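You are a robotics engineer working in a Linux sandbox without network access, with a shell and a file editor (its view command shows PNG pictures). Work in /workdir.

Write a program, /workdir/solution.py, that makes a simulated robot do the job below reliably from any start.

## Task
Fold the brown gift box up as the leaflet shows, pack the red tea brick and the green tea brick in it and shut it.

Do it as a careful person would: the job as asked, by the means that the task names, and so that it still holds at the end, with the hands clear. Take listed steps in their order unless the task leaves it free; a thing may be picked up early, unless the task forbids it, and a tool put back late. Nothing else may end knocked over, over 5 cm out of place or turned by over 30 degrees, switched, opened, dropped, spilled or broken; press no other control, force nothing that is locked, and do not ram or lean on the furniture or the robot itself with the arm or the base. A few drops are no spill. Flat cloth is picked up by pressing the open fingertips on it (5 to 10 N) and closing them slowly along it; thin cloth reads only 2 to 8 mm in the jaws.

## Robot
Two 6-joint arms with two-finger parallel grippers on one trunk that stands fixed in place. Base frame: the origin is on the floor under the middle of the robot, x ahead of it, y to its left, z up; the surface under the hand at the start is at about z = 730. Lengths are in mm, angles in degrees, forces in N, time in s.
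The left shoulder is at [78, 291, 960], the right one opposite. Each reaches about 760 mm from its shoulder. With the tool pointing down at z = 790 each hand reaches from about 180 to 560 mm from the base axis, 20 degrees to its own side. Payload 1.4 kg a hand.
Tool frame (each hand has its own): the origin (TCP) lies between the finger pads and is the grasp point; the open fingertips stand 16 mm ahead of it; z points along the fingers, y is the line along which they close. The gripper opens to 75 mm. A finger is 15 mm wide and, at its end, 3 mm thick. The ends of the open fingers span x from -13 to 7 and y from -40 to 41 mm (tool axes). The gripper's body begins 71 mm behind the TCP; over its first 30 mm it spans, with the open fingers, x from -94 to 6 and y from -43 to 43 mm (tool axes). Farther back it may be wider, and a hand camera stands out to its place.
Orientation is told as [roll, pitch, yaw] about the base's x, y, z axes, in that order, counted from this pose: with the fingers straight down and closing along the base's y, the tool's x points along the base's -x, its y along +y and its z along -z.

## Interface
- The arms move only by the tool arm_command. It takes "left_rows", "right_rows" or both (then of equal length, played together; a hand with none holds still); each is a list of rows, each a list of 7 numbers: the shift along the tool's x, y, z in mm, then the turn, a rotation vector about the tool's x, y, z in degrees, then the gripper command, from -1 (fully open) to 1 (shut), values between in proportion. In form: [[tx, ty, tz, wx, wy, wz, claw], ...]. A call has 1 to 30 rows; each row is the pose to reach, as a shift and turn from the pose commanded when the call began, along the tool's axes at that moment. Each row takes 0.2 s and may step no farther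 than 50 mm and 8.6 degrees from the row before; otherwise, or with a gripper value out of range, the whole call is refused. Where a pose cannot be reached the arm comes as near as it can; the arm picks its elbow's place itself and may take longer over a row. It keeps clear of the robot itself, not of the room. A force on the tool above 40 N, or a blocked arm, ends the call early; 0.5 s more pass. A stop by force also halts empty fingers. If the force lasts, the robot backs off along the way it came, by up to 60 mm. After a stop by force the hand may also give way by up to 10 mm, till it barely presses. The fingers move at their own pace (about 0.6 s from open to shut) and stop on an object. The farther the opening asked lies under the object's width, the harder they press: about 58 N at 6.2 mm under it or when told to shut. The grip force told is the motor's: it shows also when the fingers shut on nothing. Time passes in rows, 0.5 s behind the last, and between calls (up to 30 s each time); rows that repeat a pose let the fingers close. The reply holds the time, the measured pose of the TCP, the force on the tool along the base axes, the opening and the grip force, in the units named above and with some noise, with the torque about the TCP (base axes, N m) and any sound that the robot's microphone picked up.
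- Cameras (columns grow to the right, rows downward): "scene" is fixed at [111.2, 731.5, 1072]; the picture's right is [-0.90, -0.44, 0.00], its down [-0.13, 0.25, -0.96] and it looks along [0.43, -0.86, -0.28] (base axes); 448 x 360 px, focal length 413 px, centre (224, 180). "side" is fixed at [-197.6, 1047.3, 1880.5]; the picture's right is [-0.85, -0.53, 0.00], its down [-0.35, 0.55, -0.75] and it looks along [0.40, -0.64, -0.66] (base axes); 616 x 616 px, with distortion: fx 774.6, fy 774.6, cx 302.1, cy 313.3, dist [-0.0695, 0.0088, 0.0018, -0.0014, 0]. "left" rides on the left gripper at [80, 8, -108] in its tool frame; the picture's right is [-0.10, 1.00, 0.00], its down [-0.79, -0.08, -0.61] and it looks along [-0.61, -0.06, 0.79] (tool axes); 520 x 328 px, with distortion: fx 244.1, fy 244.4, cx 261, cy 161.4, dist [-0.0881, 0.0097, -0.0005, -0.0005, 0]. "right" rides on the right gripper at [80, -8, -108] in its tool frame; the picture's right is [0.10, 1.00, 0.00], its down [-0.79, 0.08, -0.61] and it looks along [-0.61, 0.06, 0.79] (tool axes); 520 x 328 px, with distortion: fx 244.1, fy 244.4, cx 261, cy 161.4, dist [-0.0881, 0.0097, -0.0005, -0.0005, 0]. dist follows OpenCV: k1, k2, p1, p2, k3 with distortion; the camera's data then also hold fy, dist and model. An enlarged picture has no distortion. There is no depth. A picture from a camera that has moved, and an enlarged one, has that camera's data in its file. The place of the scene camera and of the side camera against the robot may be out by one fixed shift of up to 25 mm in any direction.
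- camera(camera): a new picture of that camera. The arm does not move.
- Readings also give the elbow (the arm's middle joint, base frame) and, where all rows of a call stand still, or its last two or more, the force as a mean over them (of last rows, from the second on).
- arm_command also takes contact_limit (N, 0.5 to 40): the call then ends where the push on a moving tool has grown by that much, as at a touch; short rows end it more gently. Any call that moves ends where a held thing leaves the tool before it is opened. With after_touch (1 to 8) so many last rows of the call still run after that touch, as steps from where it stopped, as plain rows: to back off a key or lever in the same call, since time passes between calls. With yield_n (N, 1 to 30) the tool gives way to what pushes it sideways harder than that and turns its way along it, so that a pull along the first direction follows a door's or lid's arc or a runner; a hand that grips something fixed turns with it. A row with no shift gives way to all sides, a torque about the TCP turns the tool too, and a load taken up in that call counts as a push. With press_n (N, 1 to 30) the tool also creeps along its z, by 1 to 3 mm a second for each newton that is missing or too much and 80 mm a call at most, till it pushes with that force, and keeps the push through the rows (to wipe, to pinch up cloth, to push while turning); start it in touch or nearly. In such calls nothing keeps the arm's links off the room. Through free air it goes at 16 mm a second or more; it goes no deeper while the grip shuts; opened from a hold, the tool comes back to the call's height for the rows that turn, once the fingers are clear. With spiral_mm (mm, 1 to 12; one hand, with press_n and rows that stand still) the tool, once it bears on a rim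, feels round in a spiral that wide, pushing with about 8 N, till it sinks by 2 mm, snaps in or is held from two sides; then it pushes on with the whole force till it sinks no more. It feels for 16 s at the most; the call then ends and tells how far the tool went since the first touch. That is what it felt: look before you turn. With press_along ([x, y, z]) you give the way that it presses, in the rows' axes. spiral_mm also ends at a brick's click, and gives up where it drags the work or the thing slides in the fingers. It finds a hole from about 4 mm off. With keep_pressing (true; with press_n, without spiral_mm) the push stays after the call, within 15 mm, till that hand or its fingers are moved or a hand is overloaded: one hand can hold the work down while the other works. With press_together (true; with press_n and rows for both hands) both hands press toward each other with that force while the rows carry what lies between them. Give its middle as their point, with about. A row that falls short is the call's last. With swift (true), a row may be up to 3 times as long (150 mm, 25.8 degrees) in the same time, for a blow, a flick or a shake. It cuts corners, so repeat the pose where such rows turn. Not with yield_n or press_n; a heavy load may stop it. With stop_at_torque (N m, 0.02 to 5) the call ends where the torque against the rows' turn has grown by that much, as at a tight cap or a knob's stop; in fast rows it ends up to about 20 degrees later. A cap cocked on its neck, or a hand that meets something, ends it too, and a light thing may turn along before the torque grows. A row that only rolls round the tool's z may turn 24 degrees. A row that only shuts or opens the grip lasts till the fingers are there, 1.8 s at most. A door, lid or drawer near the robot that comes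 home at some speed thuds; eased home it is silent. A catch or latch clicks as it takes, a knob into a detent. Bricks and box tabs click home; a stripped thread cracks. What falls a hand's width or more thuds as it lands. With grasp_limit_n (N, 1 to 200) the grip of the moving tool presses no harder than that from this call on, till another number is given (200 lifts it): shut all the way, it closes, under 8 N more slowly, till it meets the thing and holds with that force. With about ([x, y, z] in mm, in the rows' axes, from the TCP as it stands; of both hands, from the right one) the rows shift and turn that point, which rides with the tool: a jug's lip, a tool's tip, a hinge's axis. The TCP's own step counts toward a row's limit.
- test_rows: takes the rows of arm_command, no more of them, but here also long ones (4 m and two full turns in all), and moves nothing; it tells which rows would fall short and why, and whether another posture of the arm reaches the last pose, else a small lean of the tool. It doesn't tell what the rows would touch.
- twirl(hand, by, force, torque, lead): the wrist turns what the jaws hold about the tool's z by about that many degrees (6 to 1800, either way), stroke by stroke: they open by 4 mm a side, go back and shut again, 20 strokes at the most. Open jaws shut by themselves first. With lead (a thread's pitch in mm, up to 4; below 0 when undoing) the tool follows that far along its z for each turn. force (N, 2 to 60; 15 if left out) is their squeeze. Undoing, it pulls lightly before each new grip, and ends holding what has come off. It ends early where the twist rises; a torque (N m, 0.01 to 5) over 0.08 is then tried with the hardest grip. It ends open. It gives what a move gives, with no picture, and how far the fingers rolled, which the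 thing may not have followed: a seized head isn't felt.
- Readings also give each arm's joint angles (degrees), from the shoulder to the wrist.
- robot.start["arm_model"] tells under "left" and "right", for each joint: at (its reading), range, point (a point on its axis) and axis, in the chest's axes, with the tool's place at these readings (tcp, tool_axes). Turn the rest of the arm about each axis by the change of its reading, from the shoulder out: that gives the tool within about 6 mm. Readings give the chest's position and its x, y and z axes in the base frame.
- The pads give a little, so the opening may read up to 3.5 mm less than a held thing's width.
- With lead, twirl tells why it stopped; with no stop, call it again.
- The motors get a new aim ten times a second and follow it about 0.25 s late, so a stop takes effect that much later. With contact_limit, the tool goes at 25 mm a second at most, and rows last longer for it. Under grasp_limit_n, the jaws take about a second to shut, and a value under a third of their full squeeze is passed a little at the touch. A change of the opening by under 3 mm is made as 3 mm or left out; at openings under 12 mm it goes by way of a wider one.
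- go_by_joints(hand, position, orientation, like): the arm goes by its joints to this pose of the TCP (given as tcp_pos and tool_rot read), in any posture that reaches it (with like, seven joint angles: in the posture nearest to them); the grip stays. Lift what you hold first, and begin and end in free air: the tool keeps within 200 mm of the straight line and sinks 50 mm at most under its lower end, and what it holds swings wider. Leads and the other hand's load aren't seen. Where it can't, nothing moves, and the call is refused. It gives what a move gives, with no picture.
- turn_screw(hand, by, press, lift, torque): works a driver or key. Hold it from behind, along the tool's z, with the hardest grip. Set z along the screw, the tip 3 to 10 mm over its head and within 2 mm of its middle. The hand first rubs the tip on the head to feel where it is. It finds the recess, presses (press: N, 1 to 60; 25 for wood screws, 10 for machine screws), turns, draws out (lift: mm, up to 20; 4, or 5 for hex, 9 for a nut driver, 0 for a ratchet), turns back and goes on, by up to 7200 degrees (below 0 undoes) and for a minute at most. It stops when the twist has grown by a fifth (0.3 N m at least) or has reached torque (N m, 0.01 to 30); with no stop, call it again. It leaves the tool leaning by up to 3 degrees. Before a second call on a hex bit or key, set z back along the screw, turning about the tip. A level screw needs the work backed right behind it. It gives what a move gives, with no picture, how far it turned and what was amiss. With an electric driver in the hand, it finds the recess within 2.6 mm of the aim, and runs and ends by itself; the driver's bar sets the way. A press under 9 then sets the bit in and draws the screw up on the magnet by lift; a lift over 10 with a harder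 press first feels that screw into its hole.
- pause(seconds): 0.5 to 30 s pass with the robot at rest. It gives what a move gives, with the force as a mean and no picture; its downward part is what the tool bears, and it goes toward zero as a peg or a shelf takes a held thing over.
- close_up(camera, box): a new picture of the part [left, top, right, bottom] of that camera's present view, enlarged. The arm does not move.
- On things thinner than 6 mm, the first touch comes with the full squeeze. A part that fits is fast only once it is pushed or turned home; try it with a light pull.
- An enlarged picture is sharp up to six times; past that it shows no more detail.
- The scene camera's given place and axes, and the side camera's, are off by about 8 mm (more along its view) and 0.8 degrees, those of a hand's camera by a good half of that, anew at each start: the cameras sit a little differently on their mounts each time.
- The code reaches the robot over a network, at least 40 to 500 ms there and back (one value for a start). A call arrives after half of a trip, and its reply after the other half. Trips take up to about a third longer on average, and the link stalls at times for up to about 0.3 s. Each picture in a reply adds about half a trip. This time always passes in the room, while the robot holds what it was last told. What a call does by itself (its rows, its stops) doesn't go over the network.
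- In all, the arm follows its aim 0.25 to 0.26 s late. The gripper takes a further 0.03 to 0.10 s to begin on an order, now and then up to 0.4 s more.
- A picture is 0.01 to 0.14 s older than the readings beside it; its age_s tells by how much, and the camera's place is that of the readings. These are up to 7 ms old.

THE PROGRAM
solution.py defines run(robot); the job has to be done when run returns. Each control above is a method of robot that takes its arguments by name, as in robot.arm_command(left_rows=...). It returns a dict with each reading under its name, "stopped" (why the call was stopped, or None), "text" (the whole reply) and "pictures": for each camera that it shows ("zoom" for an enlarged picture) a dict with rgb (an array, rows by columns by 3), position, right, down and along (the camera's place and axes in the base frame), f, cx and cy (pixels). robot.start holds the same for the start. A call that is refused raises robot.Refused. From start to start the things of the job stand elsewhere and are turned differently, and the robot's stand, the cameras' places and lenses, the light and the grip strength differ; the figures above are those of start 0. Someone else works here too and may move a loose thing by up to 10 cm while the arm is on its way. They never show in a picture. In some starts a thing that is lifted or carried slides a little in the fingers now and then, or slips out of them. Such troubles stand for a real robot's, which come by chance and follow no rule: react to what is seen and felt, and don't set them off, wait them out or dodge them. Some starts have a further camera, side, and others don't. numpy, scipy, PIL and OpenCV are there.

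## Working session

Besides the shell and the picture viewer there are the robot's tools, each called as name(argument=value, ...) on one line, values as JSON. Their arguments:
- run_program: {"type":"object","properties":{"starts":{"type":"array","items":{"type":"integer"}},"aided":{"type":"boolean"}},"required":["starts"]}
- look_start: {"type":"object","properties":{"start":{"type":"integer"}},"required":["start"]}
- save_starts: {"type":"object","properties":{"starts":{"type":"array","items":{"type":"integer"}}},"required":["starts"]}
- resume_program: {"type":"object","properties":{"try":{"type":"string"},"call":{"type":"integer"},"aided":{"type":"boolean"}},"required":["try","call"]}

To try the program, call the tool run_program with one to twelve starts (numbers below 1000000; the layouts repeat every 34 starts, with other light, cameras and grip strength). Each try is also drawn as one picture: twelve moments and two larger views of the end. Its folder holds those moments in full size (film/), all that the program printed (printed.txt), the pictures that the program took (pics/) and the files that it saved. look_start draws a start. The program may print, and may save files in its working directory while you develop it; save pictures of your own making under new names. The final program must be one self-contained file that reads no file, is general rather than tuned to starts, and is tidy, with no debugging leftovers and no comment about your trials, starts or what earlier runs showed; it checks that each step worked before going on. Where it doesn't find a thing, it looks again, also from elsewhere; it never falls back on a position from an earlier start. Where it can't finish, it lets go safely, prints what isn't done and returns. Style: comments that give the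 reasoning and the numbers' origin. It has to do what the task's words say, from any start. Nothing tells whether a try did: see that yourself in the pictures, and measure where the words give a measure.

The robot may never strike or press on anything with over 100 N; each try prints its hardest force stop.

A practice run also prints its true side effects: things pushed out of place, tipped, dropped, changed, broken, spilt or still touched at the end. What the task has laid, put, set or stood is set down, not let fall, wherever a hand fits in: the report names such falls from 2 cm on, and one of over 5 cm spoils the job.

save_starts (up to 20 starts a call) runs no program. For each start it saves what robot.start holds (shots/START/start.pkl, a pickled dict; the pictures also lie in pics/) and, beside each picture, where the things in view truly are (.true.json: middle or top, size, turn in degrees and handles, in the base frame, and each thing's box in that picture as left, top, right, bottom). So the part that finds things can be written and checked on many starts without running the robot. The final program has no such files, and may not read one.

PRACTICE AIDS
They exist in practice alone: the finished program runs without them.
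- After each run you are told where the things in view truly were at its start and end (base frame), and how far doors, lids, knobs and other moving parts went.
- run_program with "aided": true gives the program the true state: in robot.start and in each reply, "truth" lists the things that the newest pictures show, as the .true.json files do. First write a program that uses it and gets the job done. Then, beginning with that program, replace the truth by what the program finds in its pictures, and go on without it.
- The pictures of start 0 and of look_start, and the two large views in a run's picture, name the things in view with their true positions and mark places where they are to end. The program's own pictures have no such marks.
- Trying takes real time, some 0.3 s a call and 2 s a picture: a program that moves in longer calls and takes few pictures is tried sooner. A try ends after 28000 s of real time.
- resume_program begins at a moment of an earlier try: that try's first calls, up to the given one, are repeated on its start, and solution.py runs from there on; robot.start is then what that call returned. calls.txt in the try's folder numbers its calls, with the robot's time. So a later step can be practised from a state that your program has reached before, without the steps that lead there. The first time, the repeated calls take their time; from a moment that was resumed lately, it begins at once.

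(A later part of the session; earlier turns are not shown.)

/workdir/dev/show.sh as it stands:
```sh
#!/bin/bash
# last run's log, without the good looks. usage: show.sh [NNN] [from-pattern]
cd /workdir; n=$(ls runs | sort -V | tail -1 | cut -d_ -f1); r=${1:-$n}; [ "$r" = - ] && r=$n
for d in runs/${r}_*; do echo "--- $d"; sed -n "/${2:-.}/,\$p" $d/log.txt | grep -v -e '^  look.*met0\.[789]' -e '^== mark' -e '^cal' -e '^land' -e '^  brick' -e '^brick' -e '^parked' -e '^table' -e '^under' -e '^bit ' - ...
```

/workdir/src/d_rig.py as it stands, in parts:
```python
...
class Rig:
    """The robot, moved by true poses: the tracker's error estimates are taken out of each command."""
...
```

```bash
cd /workdir
cd runs/029_start5; head -150 log.txt > l; mv l log.txt; ls seen_*.pkl | awk -F'[_.]' '$2>200' | xargs rm -f; ls pics | awk -F_ '$1>260{print "pics/"$0}' | xargs rm -f; cd ../..; sed -i 's/| cut -c1-140;/| cut -c1-140 | head -${3:-110};/' dev/show.sh; grep -e look -e '^swung' -e '^bitten' -e '^over' runs/029_start5/log.txt | sed -n 1,36p | cut -c1-150; ls runs/029_start0 | head -20; ls runs/029_start0/pics | wc -l; cat runs/029_start0/calls.txt | head -12; du -sh runs; df -h . | tail -1
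```

```text
  look right c27 met0.83 box[353.7 -42.6 356.0] err[2.2 -2.1 -0.7 -2.3 -0.2 -0.3]
  look right c37 met0.88 box[354.8 -46.3 356.3] err[-0.5 2.7 0.7 -2.5 1.0 -0.3]
swung c45 t87 r:F[-1 -2 0] w0.0 g0 B[353 -48]-4
bitten c48 t92 r:F[0 0 -0] w29.9 g0 B[353 -48]-4
  look right c50 met0.90 box[351.2 -42.1 356.0] err[0.7 1.4 1.8 -2.7 -0.1 -0.3]
  look right c52 met0.89 box[351.7 -42.3 356.1] err[0.3 1.5 1.3 -3.0 -0.1 -0.1]
over c58 t123 r:F[4 -3 25] w22.8 g31 B[351 -27]-3 RFE=1 RS=41 FW=1 RBE=1 LBE=1 in30 w17 [13.3 5.3]
  look right c62 met0.92 box[347.5 -21.1 357.4] err[0.0 1.4 1.5 -3.1 -0.4 -0.1]
  look right c64 met0.90 box[347.0 -21.0 357.6] err[0.8 2.3 1.0 -3.1 -0.6 0.2]
  look right c66 met0.93 box[347.3 -21.0 357.5] err[0.4 1.8 0.8 -3.2 -0.5 0.1]
over c72 t147 r:F[4 -5 19] w59.2 g0 B[349 -15]-4 RS=21 in32 w18 [15.1 -0.0]
  look right c76 met0.88 box[343.6 33.7 358.6] err[0.4 1.6 0.9 -3.2 -0.6 0.2]
  look right c78 met0.89 box[342.9 33.8 358.9] err[1.1 0.9 0.2 -3.3 -0.9 0.6]
  look right c80 met0.95 box[342.9 33.8 358.9] err[1.1 1.0 -0.4 -3.4 -0.9 0.6]
over c87 t187 r:F[2 -4 26] w22.8 g25 B[340 60]-2 RS=60 in31 w18 [29.7 5.7]
  look right c91 met0.90 box[342.7 84.8 358.3] err[1.0 0.9 -0.3 -3.4 -1.0 0.5]
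  look left c94 met0.88 box[343.6 86.0 358.1] err[-4.7 7.5 2.1 -2.1 -0.6 2.0]
  look left c105 met0.70 box[342.6 84.5 358.2] err[-3.8 9.5 1.7 -2.6 -1.1 2.5]
swung c113 t252 l:F[-0 -2 8] w2.0 g51 B[334 80]-6 LS=126
bitten c116 t258 l:F[0 -0 -1] w29.9 g0 B[334 87]-2 LS=70
  look left c118 met0.78 box[339.4 91.9 358.9] err[-1.9 6.5 0.5 -2.9 -0.9 2.4]
  look left c120 met0.84 box[338.5 92.3 359.0] err[-1.2 6.2 0.2 -2.7 -0.4 2.2]
over c126 t275 l:F[2 -2 26] w34.0 g0 B[330 105]-4 LS=56 in56 w33 [56.8 2.2]
  look left c130 met0.80 box[336.4 106.0 358.0] err[-0.8 5.2 0.2 -2.8 -0.6 2.4]
  look left c132 met0.89 box[335.4 106.3 358.0] err[-0.6 4.9 0.7 -2.7 -0.5 2.5]
  look left c134 met0.85 box[335.3 106.4 358.0] err[-0.5 4.9 0.8 -2.5 -0.5 2.5]
over c141 t308 l:F[1 -0 27] w25.2 g0 B[332 93]-1 LS=28 LLW=1 in46 w26 [49.5 2.5]
  look left c145 met0.90 box[337.7 90.6 360.8] err[-0.5 4.8 0.5 -2.4 -0.4 2.4]
  look left c147 met0.89 box[337.6 90.7 360.6] err[-0.2 6.0 1.7 -2.2 -0.5 2.4]
  look left c149 met0.91 box[337.9 90.9 360.4] err[-0.1 5.1 1.5 -2.2 -0.4 2.1]
over c155 t334 l:F[3 4 10] w66.0 g0 B[331 68]1 RFE=0 RS=27 LS=36 in34 w19 [23.8 1.9]
  look left c159 met0.85 box[325.5 48.0 359.0] err[0.0 5.0 1.6 -2.0 -0.4 1.9]
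  look left c161 met0.85 box[324.9 47.6 359.1] err[0.7 4.2 1.6 -1.9 -0.0 1.5]
  look left c167 met0.92 box[322.6 45.3 -1.6] err[-0.1 3.8 -1.5 -2.0 0.7 1.5]
  look left c169 met0.85 box[322.9 45.6 -1.6] err[-0.6 2.2 0.7 -1.5 0.2 1.0]
  look left c175 met0.88 box[322.0 44.4 -1.9] err[-1.3 2.2 -1.2 -1.8 0.7 0.9]
calls.txt
film
film.png
log.txt
marks.pkl
pics
printed.txt
seen
seen_0005.pkl
seen_0006.pkl
seen_0007.pkl
seen_0009.pkl
seen_0017.pkl
seen_0027.pkl
seen_0038.pkl
seen_0052.pkl
seen_0054.pkl
seen_0064.pkl
seen_0066.pkl
seen_0068.pkl
106
1 1.6 s arm_command
2 3.7 s arm_command
3 4.1 s close_up
4 4.8 s close_up
5 5.4 s camera
6 6.0 s camera
7 6.6 s camera
8 13.0 s arm_command
9 13.4 s camera
10 15.9 s arm_command
11 18.8 s arm_command
12 21.8 s arm_command
443M	runs
/dev/vda        252G  2.0G   80G   3% /
```

```bash
cd /workdir; ls; wc -l src/*.py dev/*
```

```text
__pycache__
dev
pics
runs
shots
solution.py
src
start0
   135 src/a_geom.py
   107 src/b_arm.py
   363 src/c_see.py
   201 src/d_rig.py
    99 src/e_plan.py
   421 src/f_work.py
    59 src/g_pack.py
    59 src/h_job.py
    80 dev/dbg.py
    21 dev/e1.py
    17 dev/e10.py
    20 dev/e2.py
    20 dev/e3.py
    19 dev/e4.py
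    20 dev/e5.py
    38 dev/e6.py
    64 dev/e7.py
    16 dev/e8.py
    23 dev/e9.py
    71 dev/f1.py
    31 dev/kin.py
     4 dev/last.sh
   118 dev/layouts.pkl
    87 dev/lib0.py
   108 dev/lib1.py
     1 dev/mk.sh
    30 dev/model.py
    15 dev/mont.py
    18 dev/off.py
     8 dev/reach.py
     4 dev/show.sh
    28 dev/tips.py
    76 dev/vis0.py
    11 dev/x1.py
    22 dev/x2.py
     7 dev/x3.py
  2421 total
```

```bash
cd /workdir; cat src/a_geom.py src/b_arm.py
```

```text
import itertools
import re

import cv2
import numpy as np
from scipy.ndimage import map_coordinates
from scipy.optimize import least_squares
from scipy.spatial import cKDTree
from scipy.spatial.transform import Rotation

inv = np.linalg.inv
X, Y, Z = np.eye(3)


def vec(*a):
    return np.array(a, float)


def cos(deg):
    return np.cos(np.radians(deg))


def sin(deg):
    return np.sin(np.radians(deg))


def wrap(deg):
    return (deg + 180) % 360 - 180


def unit(v):
    return v / np.maximum(np.linalg.norm(v, axis=-1, keepdims=True), 1e-9)


def rot(axis, deg):
    x, y, z = axis
    K = np.array([[0, -z, y], [z, 0, -x], [-y, x, 0]])
    return np.eye(3) + sin(deg) * K + (1 - cos(deg)) * K @ K


def pose(R=np.eye(3), p=(0, 0, 0)):
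    M = np.eye(4)
    M[:3, :3], M[:3, 3] = R, p
    return M


def planar(x, y, heading, z=0.0):
    return pose(rot(Z, heading), (x, y, z))


def heading(M):
    return np.degrees(np.arctan2(M[1, 0], M[0, 0]))


def carry(M, P):
    """Points P, given in the frame M, in M's parent frame."""
    return np.asarray(P) @ M[:3, :3].T + M[:3, 3]


def about(point, R):
    return pose(R, point - R @ point)


def shifted(M, d):
    return pose(p=d) @ M


def from_rotvec(w):
    return Rotation.from_rotvec(w).as_matrix()


def rotvec(R):
    return Rotation.from_matrix(R).as_rotvec()


def between(A, B, t):
    """The pose a share t of the straight way from A to B."""
    turn = rotvec(A[:3, :3].T @ B[:3, :3])
    return pose(A[:3, :3] @ from_rotvec(turn * t), A[:3, 3] + (B[:3, 3] - A[:3, 3]) * t)


# ---------------------------------------------------------------- the box
# Box frame: origin on the table under the middle of the base, x toward the lid, z up.
# Outlines and creases are the blank's own measures in mm, as it lies flat.
CARD = 2.8


def _mirrored(half):
    return half + [(x, -y) for x, y in half[::-1]]


def _panels():
    """name: (parent, point on the crease, crease axis, outline)"""
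    out = {
        'base': (None, None, None, _mirrored([(-66.6, 81.5), (66.7, 81.5)])),
        'front wall': ('base', (-66.6, 0), Y, _mirrored([(-105.6, 82.4), (-66.6, 82.2)])),
        'wall top': ('front wall', (-105.6, 0), Y, _mirrored([(-112.3, 79.3), (-105.6, 79.3)])),
        'inner wall': ('wall top', (-112.3, 0), Y, _mirrored(
            [(-149.7, 27.5), (-152.7, 29.5), (-152.7, 61), (-149.7, 63), (-149.7, 76.5), (-112.3, 78.9)])),
        'back wall': ('base', (66.7, 0), -Y, _mirrored([(66.7, 82.5), (105.7, 82.5)])),
        'lid': ('back wall', (105.7, 0), -Y, _mirrored([(105.7, 77.5), (228.3, 77.5)])),
        'lid flap': ('lid', (228.3, 0), -Y, _mirrored([(228.3, 72), (259, 61)])),
    }
    for side, s in (('left', 1), ('right', -1)):
        for name, parent, point, axis, outline in (
            (' side', 'base', (0, 81.5 * s), X * s, [(-63.5, 81.5), (-63.5, 120.8), (63.5, 120.8), (63.5, 81.5)]),
            (' front ear', side + ' side', (-63.2, 0), Y,
             [(-63.2, 84.5), (-113.3, 84.5), (-113.3, 109.5), (-94, 119), (-63.2, 119)]),
            (' back ear', side + ' side', (63.2, 0), -Y,
             [(63.2, 119), (89, 119), (109.5, 109.5), (109.5, 84.5), (63.2, 84.5)]),
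            (' lid wing', 'lid', (0, 77 * s), X * s,
             [(112, 77), (114, 86), (118, 91.5), (131, 101), (146, 108.3), (210, 108.3), (221.5, 77)]),
        ):
            out[side + name] = (parent, point, axis, [(x, y * s) for x, y in outline][::s])
    return out


PANELS = _panels()
HINGES = [name for name in PANELS if name != 'base']


def panel_frames(angles):
    """For each panel the motion that takes it from the flat blank to its folded place."""
    frames = {'base': np.eye(4)}
    for name in HINGES:
        parent, point, axis, _ = PANELS[name]
        frames[name] = frames[parent] @ about(vec(*point, CARD / 2), rot(axis, angles.get(name, 0)))
    return frames


def box_corners(angles):
    frames = panel_frames(angles)
    return np.vstack([carry(frames[n], [(x, y, CARD / 2) for x, y in PANELS[n][3]]) for n in PANELS])


# ---------------------------------------------------------------- the arms
# Link lengths and joint ranges are those of robot.start["arm_model"]: a yaw joint, three
# parallel pitch joints, and two wrist joints that meet in one point.
HANDS = ('left', 'right')
SIGN = {'left': 1, 'right': -1}
OTHER = {'left': 'right', 'right': 'left'}
UPPER, FORE, LINK, ELBOW_BEND = 264.0, 252.2, 73.7, 13.8
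WRIST = vec(-44, 0, -166.6)
JOINT_LOW = vec(-148, -88, -999, -88, 2, -118)
JOINT_HIGH = vec(173, 118, 175, 88, 178, 118)
STIFFNESS = vec(250, 400, 200, 25, 25, 8.5)  # N m / rad: motor torque over each joint's lag
DOWN = np.diag([-1.0, 1.0, -1.0])  # tool axes with the fingers straight down
TIP = 16.0  # the fingertips lie this far ahead of the TCP


def shoulder(hand):
    return vec(60, 300 * SIGN[hand], 960)


def tool_at(point, R, side=0.0):
    """The tool pose with axes R whose fingertip, `side` mm along the tool's y, is at point."""
    return pose(R, np.asarray(point, float) - R @ vec(0, side, TIP))


def solve_arm(hand, M):
    """Joint angles, slack (degrees to the nearest limit) and link points for a stack of tool poses."""
    R = M[..., :3, :3]
    wrist = M[..., :3, 3] + R @ WRIST
    d = wrist - shoulder(hand)
    out = unit(d * vec(1, 1, 0))
    across = np.cross(Z, out)
    pitch = np.arctan2((R[..., 2] * out).sum(-1), R[..., 2, 2]) % (2 * np.pi)
    link = np.sin(pitch)[..., None] * out + np.cos(pitch)[..., None] * Z
    normal = np.cross(across, link)
    top, root = wrist - LINK * link, shoulder(hand) + 20 * out
    r, u = ((top - root) * out).sum(-1), (top - root)[..., 2]
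    span = np.hypot(r, u)
    bend = np.arccos(np.clip((span ** 2 - UPPER ** 2 - FORE ** 2) / (2 * UPPER * FORE), -1, 1))
    lift = np.arctan2(r, u) - np.arctan2(FORE * np.sin(bend), UPPER + FORE * np.cos(bend))
    q = np.degrees(np.stack([
        -SIGN[hand] * np.arctan2(d[..., 1], d[..., 0]), lift, bend, pitch - lift - bend,
        np.arcsin(np.clip((R[..., 2] * across).sum(-1), -1, 1)),
        np.arctan2((R[..., 1] * normal).sum(-1), (R[..., 0] * normal).sum(-1))], -1))
    q = q + vec(0, 0, ELBOW_BEND, -ELBOW_BEND, 90, 0)
    slack = np.minimum(np.minimum(q - JOINT_LOW, JOINT_HIGH - q).min(-1), (UPPER + FORE - span) / 2)
    elbow = root + UPPER * (np.sin(lift)[..., None] * out + np.cos(lift)[..., None] * Z)
    return q, slack, np.stack([root, elbow, top, wrist, wrist - 55 * normal], -2)


def forward(hand, q):
    """Tool pose, joint axes and joint points for joint angles as solve_arm gives them."""
    out = vec(cos(q[0]), -SIGN[hand] * sin(q[0]), 0)
    across = np.cross(Z, out)

    def way(deg):
        return sin(deg) * out + cos(deg) * Z

    root = shoulder(hand) + 20 * out
    elbow = root + UPPER * way(q[1])
    top = elbow + FORE * way(q[1] + q[2] - ELBOW_BEND)
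    link = way(q[1] + q[2] + q[3])
    wrist = top + LINK * link
    normal = np.cross(across, link)
    z = sin(q[4]) * link - cos(q[4]) * across
    x = cos(q[5]) * normal - sin(q[5]) * np.cross(z, normal)
    R = np.c_[x, np.cross(z, x), z]
    return (pose(R, wrist - R @ WRIST), np.array([-SIGN[hand] * Z, across, across, across, -normal, -z]),
            np.array([shoulder(hand), root, elbow, top, wrist, wrist]))


def loaded(hand, M, force):
    """What to command so that the soft arm rests at M while its fingertips push with force."""
    if not np.any(force):
        return M
    q = solve_arm(hand, M)[0]
    rest, axes, points = forward(hand, q)
    torque = (axes * np.cross((carry(M, TIP * Z) - points) / 1000, force)).sum(1)
    return forward(hand, q + np.degrees(torque / STIFFNESS))[0] @ inv(rest) @ M


# The gripper as balls in the tool frame: x, y (for each side), z, radius, rides on a finger.
_GRIPPER = np.array([(x, s * y, z, r, s * rides) for s in (1, -1) for x, y, z, r, rides in (
    (-4, 2, -8, 11, 1), (-10, 5, -34, 16, 1), (-36, 5, -32, 14, 1), (-10, 9, -58, 16, 1), (-80, 9, -62, 16, 1),
    (-16, 20, -74, 23, 0), (-46, 20, -74, 23, 0), (-76, 20, -74, 23, 0))] + [
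    (-45, 0, -115, 34, 0), (-45, 0, -150, 34, 0), (-45, 0, -180, 34, 0),
    (85, 0, -123, 25, 0), (45, 0, -120, 12, 0), (15, 0, -120, 12, 0)], float)
# The links as balls: weights of (shoulder, elbow, forearm's end, wrist, wrist motor), radius.
_LINKS = np.array([(0, 0, 0, 0, 1, 38), (0, 0, .5, .5, 0, 38), (0, 0, 1, 0, 0, 42), (0, .25, .75, 0, 0, 40),
                   (0, .5, .5, 0, 0, 40), (0, .75, .25, 0, 0, 40), (0, 1, 0, 0, 0, 50)], float)
RADII = np.r_[_GRIPPER[:, 3], _LINKS[:, 5]]


def arm_balls(hand, M, width):
    """Slack and ball centres (base frame) for a stack of tool poses and jaw widths."""
    _, slack, points = solve_arm(hand, M)
    local = _GRIPPER[:, :3] + np.asarray(width, float)[..., None, None] / 2 * _GRIPPER[:, 4:] * Y
    gripper = local @ np.swapaxes(M[..., :3, :3], -1, -2) + M[..., None, :3, 3]
    return slack, np.concatenate([gripper, _LINKS[:, :5] @ points], -2)


def gap_between(a, b):
    """Least gap between each arm posture of the stack a and all postures of the stack b."""
    b, rb = b.reshape(-1, 3), np.tile(RADII, b.size // (3 * len(RADII)))
    d = np.sqrt(np.maximum((a * a).sum(-1)[..., None] + (b * b).sum(-1) - 2 * a @ b.T, 0))
    return (d - RADII[:, None] - rb).min((-1, -2))
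```

```bash
cd /workdir; cat src/c_see.py
```

```text
# ---------------------------------------------------------------- pictures
TABLE = 730.0
BRICK = vec(85, 48, 22)
# Corners of one finger (y counted outward from its pad) and of the gripper's body, tool frame.
FINGER = np.array([(6.5, 0, 16), (6.5, 3, 16), (-6, 0, 16), (-6, 3, 16), (6.5, 7, -11), (6.5, 27, -55),
                   (6.5, 27, -72), (6.5, 0, -72), (-45, 0, -33), (-80, 0, -60), (-40, 27, -72)], float)
BODY = np.array([(x, y, z) for x in (6, -98) for y in (-43, 43) for z in (-62, -80)], float)


def blur(image, sigma):
    return cv2.GaussianBlur(image.astype('f4'), (0, 0), sigma)


def sample(image, uv):
    return map_coordinates(image, np.moveaxis(uv[..., ::-1], -1, 0), order=1, mode='nearest')


def grown(mask, px):
    return cv2.dilate(mask.astype('u1'), cv2.getStructuringElement(cv2.MORPH_ELLIPSE, (2 * px + 1,) * 2)) > 0


class Picture:
    """An undistorted picture; `place` is the camera's pose, `pivot` the point its error turns about."""

    def __init__(self, data, viewer):
        self.viewer, rgb = viewer, data['rgb']
        self.f, self.centre = data['f'], vec(data['cx'], data['cy']) - 0.5
        if data.get('dist') is not None:
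            K = np.array([[self.f, 0, self.centre[0]], [0, data.get('fy', self.f), self.centre[1]], [0, 0, 1]])
            self.f *= 0.93  # a little wider, to keep what the barrel distortion draws in
            flat = np.array([[self.f, 0, self.centre[0]], [0, self.f, self.centre[1]], [0, 0, 1]])
            maps = cv2.initUndistortRectifyMap(K, vec(*data['dist']), None, flat, rgb.shape[1::-1], cv2.CV_32FC1)
            self.hidden = cv2.remap(np.ones(rgb.shape[:2], 'u1'), *maps, cv2.INTER_NEAREST) == 0
            rgb = cv2.remap(rgb, *maps, cv2.INTER_CUBIC, borderMode=cv2.BORDER_REPLICATE)
        else:
            self.hidden = np.zeros(rgb.shape[:2], bool)
        self.rgb = rgb
        axes = Rotation.from_matrix(np.c_[data['right'], data['down'], data['along']]).as_matrix()
        self.place = pose(axes, data['position'])
        self.pivot = self.place[:3, 3]
        # Ratios of the colour channels do not change in a shadow.
        logs = np.log(blur(rgb, 0.8) + 6)
        self.light = logs.mean(2)
        self.warm, self.ruddy = logs[..., 0] - logs[..., 2], logs[..., 0] - logs[..., 1]

    def project(self, camera, P):
        local = carry(inv(camera), P)
        return self.centre + self.f * local[..., :2] / np.maximum(local[..., 2:], 1e-3), local[..., 2]

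    def rays(self, camera, uv):
        return np.concatenate([(uv - self.centre) / self.f, np.ones(uv.shape[:-1] + (1,))], -1) @ camera[:3, :3].T

    def on_level(self, camera, uv, z):
        rays = self.rays(camera, uv)
        return camera[:3, 3] + rays * (z - camera[2, 3]) / np.minimum(rays[..., 2:], -1e-3)

    def grid(self, step):
        rows, columns = self.hidden.shape
        return np.stack(np.meshgrid(np.arange(2, columns - 2, step), np.arange(2, rows - 2, step)), -1).reshape(-1, 2)

    def shows(self, uv, depth):
        rows, columns = self.hidden.shape
        inside = (uv > 2).all(-1) & (uv < (columns - 3, rows - 3)).all(-1) & (depth > 20)
        cell = np.clip(uv, 0, (columns - 1, rows - 1)).round().astype(int)
        return inside & ~self.hidden[cell[..., 1], cell[..., 0]]

    def hide_fingers(self, tool, width):
        mask = np.zeros(self.hidden.shape, 'u1')
        for part in [(FINGER + Y * width / 2) * vec(1, s, 1) for s in (1, -1)] + [BODY]:
            uv = self.project(self.place, carry(tool, part))[0]
            cv2.fillConvexPoly(mask, cv2.convexHull(np.clip(uv, -3e4, 3e4).astype('i4')), 1)
        self.hidden |= grown(mask, int(self.f / 50))

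    def hide_balls(self, camera, centres):
        mask = np.zeros(self.hidden.shape, 'u1')
        ring = np.array([(cos(a), sin(a)) for a in range(0, 360, 30)])
        for centre, radius in zip(centres, RADII):
            sight = unit(centre - camera[:3, 3])
            first = unit(np.cross(sight, camera[:3, 1]))
            uv, depth = self.project(camera, centre + (radius + 4) * ring @ [first, np.cross(sight, first)])
            if depth.min() > 10:
                cv2.fillConvexPoly(mask, cv2.convexHull(np.clip(uv, -3e4, 3e4).astype('i4')), 1)
        self.hidden |= mask > 0

    def table_tint(self):
        """The grey table's colour ratios, which tell this camera's colour cast."""
        uv = self.grid(3)
        spot = self.on_level(self.place, uv, TABLE)
        uv = uv[(abs(spot[:, 0] - 470) < 170) & (abs(spot[:, 1]) < 500) & self.shows(uv, np.full(len(uv), 99))]
        warm, ruddy = self.warm[uv[:, 1], uv[:, 0]], self.ruddy[uv[:, 1], uv[:, 0]]
        grey = abs(warm - np.percentile(warm, 20)) < 0.15
        return np.median(warm[grey]), np.median(ruddy[grey])

    def sort_colours(self, tint):
        """Against the table, card is 0.5 warmer, the red brick 1 ruddier and the green one 0.6 less so."""
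        warm, ruddy = self.warm - tint[0], self.ruddy - tint[1]
        self.bricks = {}
        for name, mask in (('red', ruddy > 0.5), ('green', (ruddy < -0.25) & (ruddy < warm - 0.1))):
            mask = cv2.morphologyEx((mask & (self.light > 2.7)).astype('u1'), cv2.MORPH_OPEN, np.ones((2, 2)))
            count, labels = cv2.connectedComponents(grown(mask, 3).astype('u1'))
            blobs = [np.argwhere((labels == i) & (mask > 0))[:, ::-1].astype('i4') for i in range(1, count)]
            self.bricks[name] = [cv2.convexHull(b)[:, 0] for b in sorted(blobs, key=len)[::-1][:4] if len(b) > 20]
        self.unseen = self.hidden.astype('u1')
        for hull in self.bricks['red'] + self.bricks['green']:
            cv2.fillConvexPoly(self.unseen, hull, 1)
        self.unseen = grown(self.unseen, 3)
        self.card = blur(np.clip((warm - 0.25) / 0.25, -1, 1), 0.7)  # 1 on card, -1 off it

    def outline(self):
        """Points on the card's outline, to a part of a pixel, and their outward normals."""
        on = self.card > 0
        uv = np.argwhere(on & grown(~on, 1) & ~self.unseen)[:, ::-1].astype(float)
        smooth = blur(self.card, 1.2)
        normal = -unit(np.stack([sample(g, uv) for g in np.gradient(smooth)[::-1]], -1))
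        inner, outer = sample(self.card, uv), sample(self.card, uv + 1.5 * normal)
        uv = uv + normal * np.clip(1.5 * inner / np.maximum(inner - outer, 1e-3), 0, 1.5)[:, None]
        clear = sample(smooth, uv - 3 * normal) - sample(smooth, uv + 3 * normal) > 1
        return uv[clear], normal[clear]


def fit_fingertips(picture, tool, width):
    """Where the tool truly is in its camera's frame, from the open fingertips' edges; and a score."""
    corners = np.array([(6.5, 7, -11), (6.5, 2.7, 14.6), (6.2, 1.9, 15.8), (6.2, 0, 15.6), (-6, 0, 15.6),
                        (-20, 0, 0.6)]) + Y * width / 2
    edges = [(a + (b - a) * (i + 0.5) / n, unit(b - a))
             for a, b, n in zip(corners, corners[1:], (14, 2, 6, 6, 8)) for i in range(n)]
    slopes = np.gradient(blur(picture.light + picture.warm, 0.6))[::-1]
    told, eye = inv(picture.place) @ tool, np.eye(4)
    fingers, seen, scores = [], [], []
    for mirror in (vec(1, 1, 1), vec(1, -1, 1)):
        P, along = np.moveaxis(np.array(edges) * mirror, 1, 0)
        uv, ahead, inside = (picture.project(eye, carry(told, p))[0]
                             for p in (P, P + along, vec(0, width / 2 + 0.3, 3) * mirror))
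        normal = unit((ahead - uv)[:, ::-1] * (1, -1))
        normal *= np.sign(((uv - inside) * normal).sum(1))[:, None]
        best = np.zeros(2)
        for reach, step in ((picture.f * 0.09, 1.5), (2, 0.1)):
            shifts = np.stack(np.meshgrid(*[np.arange(-reach, reach, step)] * 2), -1).reshape(-1, 2) + best
            rise = sum(sample(slope, uv + shifts[:, None]) * normal[:, i] for i, slope in enumerate(slopes))
            score = (np.sign(rise) * np.sqrt(abs(rise))).mean(1)
            best = shifts[score.argmax()]
        fingers.append(P)
        seen.append(uv.mean(0) + best)
        scores.append(score.max())
    middle = carry(told, np.mean(fingers, (0, 1)))

    def moved(x):
        return shifted(about(middle, rot(Z, x[3])) @ told, x[:3])

    fit = least_squares(lambda x: (picture.project(eye, carry(moved(x), fingers))[0].mean(1) - seen).ravel(),
                        np.zeros(4))
    return moved(fit.x), min(scores)


def fit_brick(picture, camera, hull, floor):
    """Pose of a brick that lies flat at height `floor` and whose outline is `hull`; and the misfit in mm."""
    ways = np.array([(cos(a), sin(a)) for a in range(0, 360, 10)])
    reach = hull @ ways.T
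    # Where something hides the brick, the hull only tells how far it reaches at the least.
    whole = picture.shows(hull[reach.argmax(0)] + 4 * ways, np.full(len(ways), 99))
    corners = np.array(list(itertools.product((-0.48, 0.48), (-0.47, 0.47), (0.05, 0.95)))) * BRICK  # rounded
    guess = picture.on_level(camera, (hull.min(0) + hull.max(0)) / 2, floor + BRICK[2] / 2)
    scale = picture.project(camera, guess)[1] / picture.f

    def misfit(x):
        uv = picture.project(camera, carry(planar(*x, floor), corners))[0]
        over = ((uv @ ways.T).max(0) - reach.max(0)) * scale
        return np.where(whole, over, np.minimum(over, 0.05 * over))

    fit = min((least_squares(misfit, (*guess[:2], turn), loss='soft_l1', max_nfev=25) for turn in (0, 60, 120)),
              key=lambda f: f.cost)
    return planar(*fit.x, floor), np.sqrt(np.mean(fit.fun ** 2)) + 6 * max(0, 0.75 - whole.mean())


# ---------------------------------------------------------------- following the box
def _blank_samples():
    """A map of the blank's panels in half-millimetre cells, and points along each panel's rim."""
    cells = np.full((520, 880), -1, 'i1')
    rims = []
    for index, (_, _, _, outline) in enumerate(PANELS.values()):
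        corners = np.array(outline, float)
        cv2.fillPoly(cells, [((corners + (170, 130)) * 2).round().astype('i4')], index)
        after = np.roll(corners, -1, 0)
        sense = np.sign((corners[:, 0] * after[:, 1] - corners[:, 1] * after[:, 0]).sum())
        for a, b in zip(corners, after):
            count, along = int(np.linalg.norm(b - a) / 4), unit(b - a)
            rims += [(*(a + (b - a) * (i + 0.5) / count), 0, *(sense * along[::-1] * (1, -1)), 0, index)
                     for i in range(count if count > 1 else 0)]
    rims = np.array(rims)
    return cells, rims[:, :3], rims[:, 3:6], rims[:, 6].astype(int)


CELLS, RIM, RIM_OUT, RIM_PANEL = _blank_samples()
NAMES = list(PANELS)


def carried_by(hinge, name):
    return name is not None and (name == hinge or carried_by(hinge, PANELS[name][0]))


CARRIES = np.array([[carried_by(hinge, name) for hinge in HINGES] for name in NAMES])


def cast(frames, origin, rays):
    """For each ray, the multiple of its length at which it first meets one of the panels."""
    nearest = np.full(len(rays), np.inf)
    for name, frame in frames.items():
        start, way = carry(inv(frame), origin), rays @ frame[:3, :3]
        for face in (0, CARD):
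            t = (face - start[2]) / np.where(abs(way[:, 2]) < 1e-9, 1e-9, way[:, 2])
            cell = np.clip((start[:2] + t[:, None] * way[:, :2] + (170, 130)) * 2 + 0.5, 0, (879, 519)).astype(int)
            hit = (CELLS[cell[:, 1], cell[:, 0]] == NAMES.index(name)) & (t > 0)
            nearest = np.where(hit, np.minimum(nearest, t), nearest)
    return nearest


class Tracker:
    """A Kalman filter over the box's place, its creases' angles and the pose error of each viewer.

    A hand truly lies millimetres and degrees from its reading, so a picture tells only where the
    box is against that hand. The filter shares each surprise out between box and hand.
    """
    BOX = slice(0, 3)
    VIEWER = {'left': slice(3, 9), 'right': slice(9, 15), 'scene': slice(15, 21)}
    CREASE = {name: 21 + i for i, name in enumerate(HINGES)}

    def __init__(self):
        self.x = np.zeros(21 + len(HINGES))
        spread = [50, 50, 20] + ([8] * 3 + [3] * 3) * 2 + [15] * 3 + [1] * 3 + [0.3] * len(HINGES)
        self.P = np.diag(np.square(spread))

    def box(self):
        return planar(*self.x[self.BOX], TABLE)

    def angles(self):
        return {name: self.x[i] for name, i in self.CREASE.items()}

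    def angle(self, name):
        return self.x[self.CREASE[name]]

    def frames(self, **changed):
        return {name: self.box() @ M for name, M in panel_frames({**self.angles(), **changed}).items()}

    def error(self, viewer):
        e = self.x[self.VIEWER[viewer]]
        return from_rotvec(np.radians(e[3:])), e[:3]

    def camera(self, picture):
        R, d = self.error(picture.viewer)
        return shifted(about(picture.pivot, R) @ picture.place, d)

    def loosen(self, part, mm, deg):
        index = np.arange(len(self.x))[part]
        self.P[index, index] += np.square([mm, mm, deg] if part == self.BOX else [mm] * 3 + [deg] * 3)

    def expect(self, name, angle, spread):
        i = self.CREASE[name]
        self.P[i], self.P[:, i] = 0, 0
        self.x[i], self.P[i, i] = angle, spread ** 2

    def _edges(self, picture):
        """The model's rim points that should show against the background, with their Jacobian."""
        camera, frames = self.camera(picture), self.frames()
        eye, own = camera[:3, 3], np.array(list(frames.values()))[RIM_PANEL]
        P = np.einsum('nij,nj->ni', own[:, :3, :3], RIM) + own[:, :3, 3]
        out, up = np.einsum('nij,nj->ni', own[:, :3, :3], RIM_OUT), own[:, :3, 2]
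        from_above, from_outside = ((eye - P) * up).sum(1) > 0, ((eye - P) * out).sum(1) > 0
        P = P + CARD * up * (from_above != from_outside)[:, None]  # the cut's edge that makes the outline
        across = unit(np.cross(P - eye, np.cross(up, out)))
        across *= np.sign((across * (out + up * np.where(from_above != from_outside, 1, -1)[:, None])).sum(1))[:, None]
        uv, depth = picture.project(camera, P)
        keep = picture.shows(uv, depth)
        for px in (2, 6):
            keep[keep] = np.isinf(cast(frames, eye, (P + across * (depth * px / picture.f)[:, None] - eye)[keep]))
        P, uv, depth, across = P[keep], uv[keep], depth[keep], across[keep]
        normal = unit((across @ camera[:3, :3])[:, :2])
        pull = np.c_[normal, -((uv - picture.centre) * normal).sum(1) / picture.f] @ camera[:3, :3].T
        pull *= (picture.f / depth)[:, None]  # pixels along the normal for each mm that the point moves

        def turning(point):
            return np.radians(np.cross(P - point, pull))

        J = np.zeros((len(P), len(self.x)))
        J[:, self.BOX] = np.c_[pull[:, :2], turning(self.box()[:3, 3])[:, 2]]
        J[:, self.VIEWER[picture.viewer]] = -np.c_[pull, turning(picture.pivot)]
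        for i, name in enumerate(HINGES):
            parent, point, axis, _ = PANELS[name]
            swing = turning(carry(frames[parent], (*point, CARD / 2))) @ frames[parent][:3, :3] @ axis
            J[:, self.CREASE[name]] = swing * CARRIES[RIM_PANEL[keep], i]
        return uv, normal, J

    def fit(self, picture):
        """Draws the model's outline onto the picture's. Returns the share of it that was met."""
        seen, seen_normal = picture.outline()
        if len(seen) < 30:
            return 0.0
        tree = cKDTree(np.c_[seen, 25 * seen_normal])
        prior, known = self.x.copy(), inv(self.P)
        for share in 0.7 ** np.arange(11):
            uv, normal, J = self._edges(picture)
            if len(uv) < 10:
                self.x = prior
                return 0.0
            near = tree.query(np.c_[uv, 25 * normal])[1]
            miss = ((seen[near] - uv) * normal).sum(1)
            allowed = 1.2 + share * np.sqrt((J @ self.P * J).sum(1))
            weight = (1 + ((seen[near] - uv) ** 2).sum(1) / (1.5 * allowed) ** 2) ** -2
            weight *= (seen_normal[near] * normal).sum(1) > 0.8
            # Neighbouring points err alike, so each counts as if it were 2 pixels uncertain.
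            gained = J.T * weight / (2 + 0.3 * (allowed - 1.2)) ** 2
            total = known + gained @ J
            self.x = self.x + np.linalg.solve(total, gained @ miss - known @ (self.x - prior))
        self.P = inv(total)
        return float((weight > 0.25).mean())

    def scan(self, picture, name, choices):
        """How many pixels disagree with the model for each choice of one crease's angle."""
        camera, uv = self.camera(picture), picture.grid(3)
        uv = uv[~picture.unseen[uv[:, 1], uv[:, 0]]]
        rays, card = picture.rays(camera, uv), picture.card[uv[:, 1], uv[:, 0]]
        moving = [n for n in NAMES if carried_by(name, n)]
        free = np.isinf(cast({n: M for n, M in self.frames().items() if n not in moving}, camera[:3, 3], rays))
        costs = []
        for choice in choices:
            frames = self.frames(**{name: choice})
            costs.append(-card[free][np.isfinite(cast({n: frames[n] for n in moving}, camera[:3, 3], rays[free]))].sum())
        return np.array(costs) - min(costs)

    def search(self, pictures, headings):
        """Box poses (x, y, heading), best first, at which the model covers most card seen from above."""
        cell, half = 6.0, 46
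        xs, ys = np.arange(120, 820, cell), np.arange(-500, 500, cell)
        floor = np.stack(np.meshgrid(xs, ys, [TABLE + CARD], indexing='ij'), -1)[:, :, 0]
        patch = np.stack(np.meshgrid(*[np.arange(-half, half + 1) * cell] * 2, [CARD], indexing='ij'), -1).reshape(-1, 3)
        views = []
        for picture in pictures:
            camera = self.camera(picture)
            uv, depth = picture.project(camera, floor)
            views.append((camera[:3, 3], sample(picture.card * ~picture.unseen, uv) * picture.shows(uv, depth)))
        here, found = vec(*self.x[:2], TABLE), []
        for turn in headings:
            frames = {n: planar(*here[:2], turn, TABLE) @ M for n, M in panel_frames(self.angles()).items()}
            score = 0
            for eye, view in views:
                shadow = np.isfinite(cast(frames, eye, here + patch - eye)).reshape(2 * half + 1, -1)
                score = score + cv2.filter2D(view.astype('f4'), -1, shadow.astype('f4'), borderType=cv2.BORDER_CONSTANT)
            i, j = np.unravel_index(score.argmax(), score.shape)
            found.append((-score[i, j], xs[i], ys[j], turn))
        return [vec(*f[1:]) for f in sorted(found)]

    def find(self, pictures, headings):
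        """Finds the box anew. Its two ends look alike, so the best few unlike headings are all fitted."""
        before, tried = (self.x.copy(), self.P.copy()), []
        for guess in self.search(pictures, headings):
            if len(tried) < 3 and all(abs(wrap(guess[2] - other[1][2])) > 15 for other in tried):
                self.x, self.P = before[0].copy(), before[1].copy()
                self.x[self.BOX], self.P[self.BOX], self.P[:, self.BOX] = guess, 0, 0
                self.loosen(self.BOX, 15, 5)
                tried.append((np.mean([self.fit(picture) for picture in pictures]), self.x, self.P))
        met, self.x, self.P = max(tried, key=lambda t: t[0])
        return met
```

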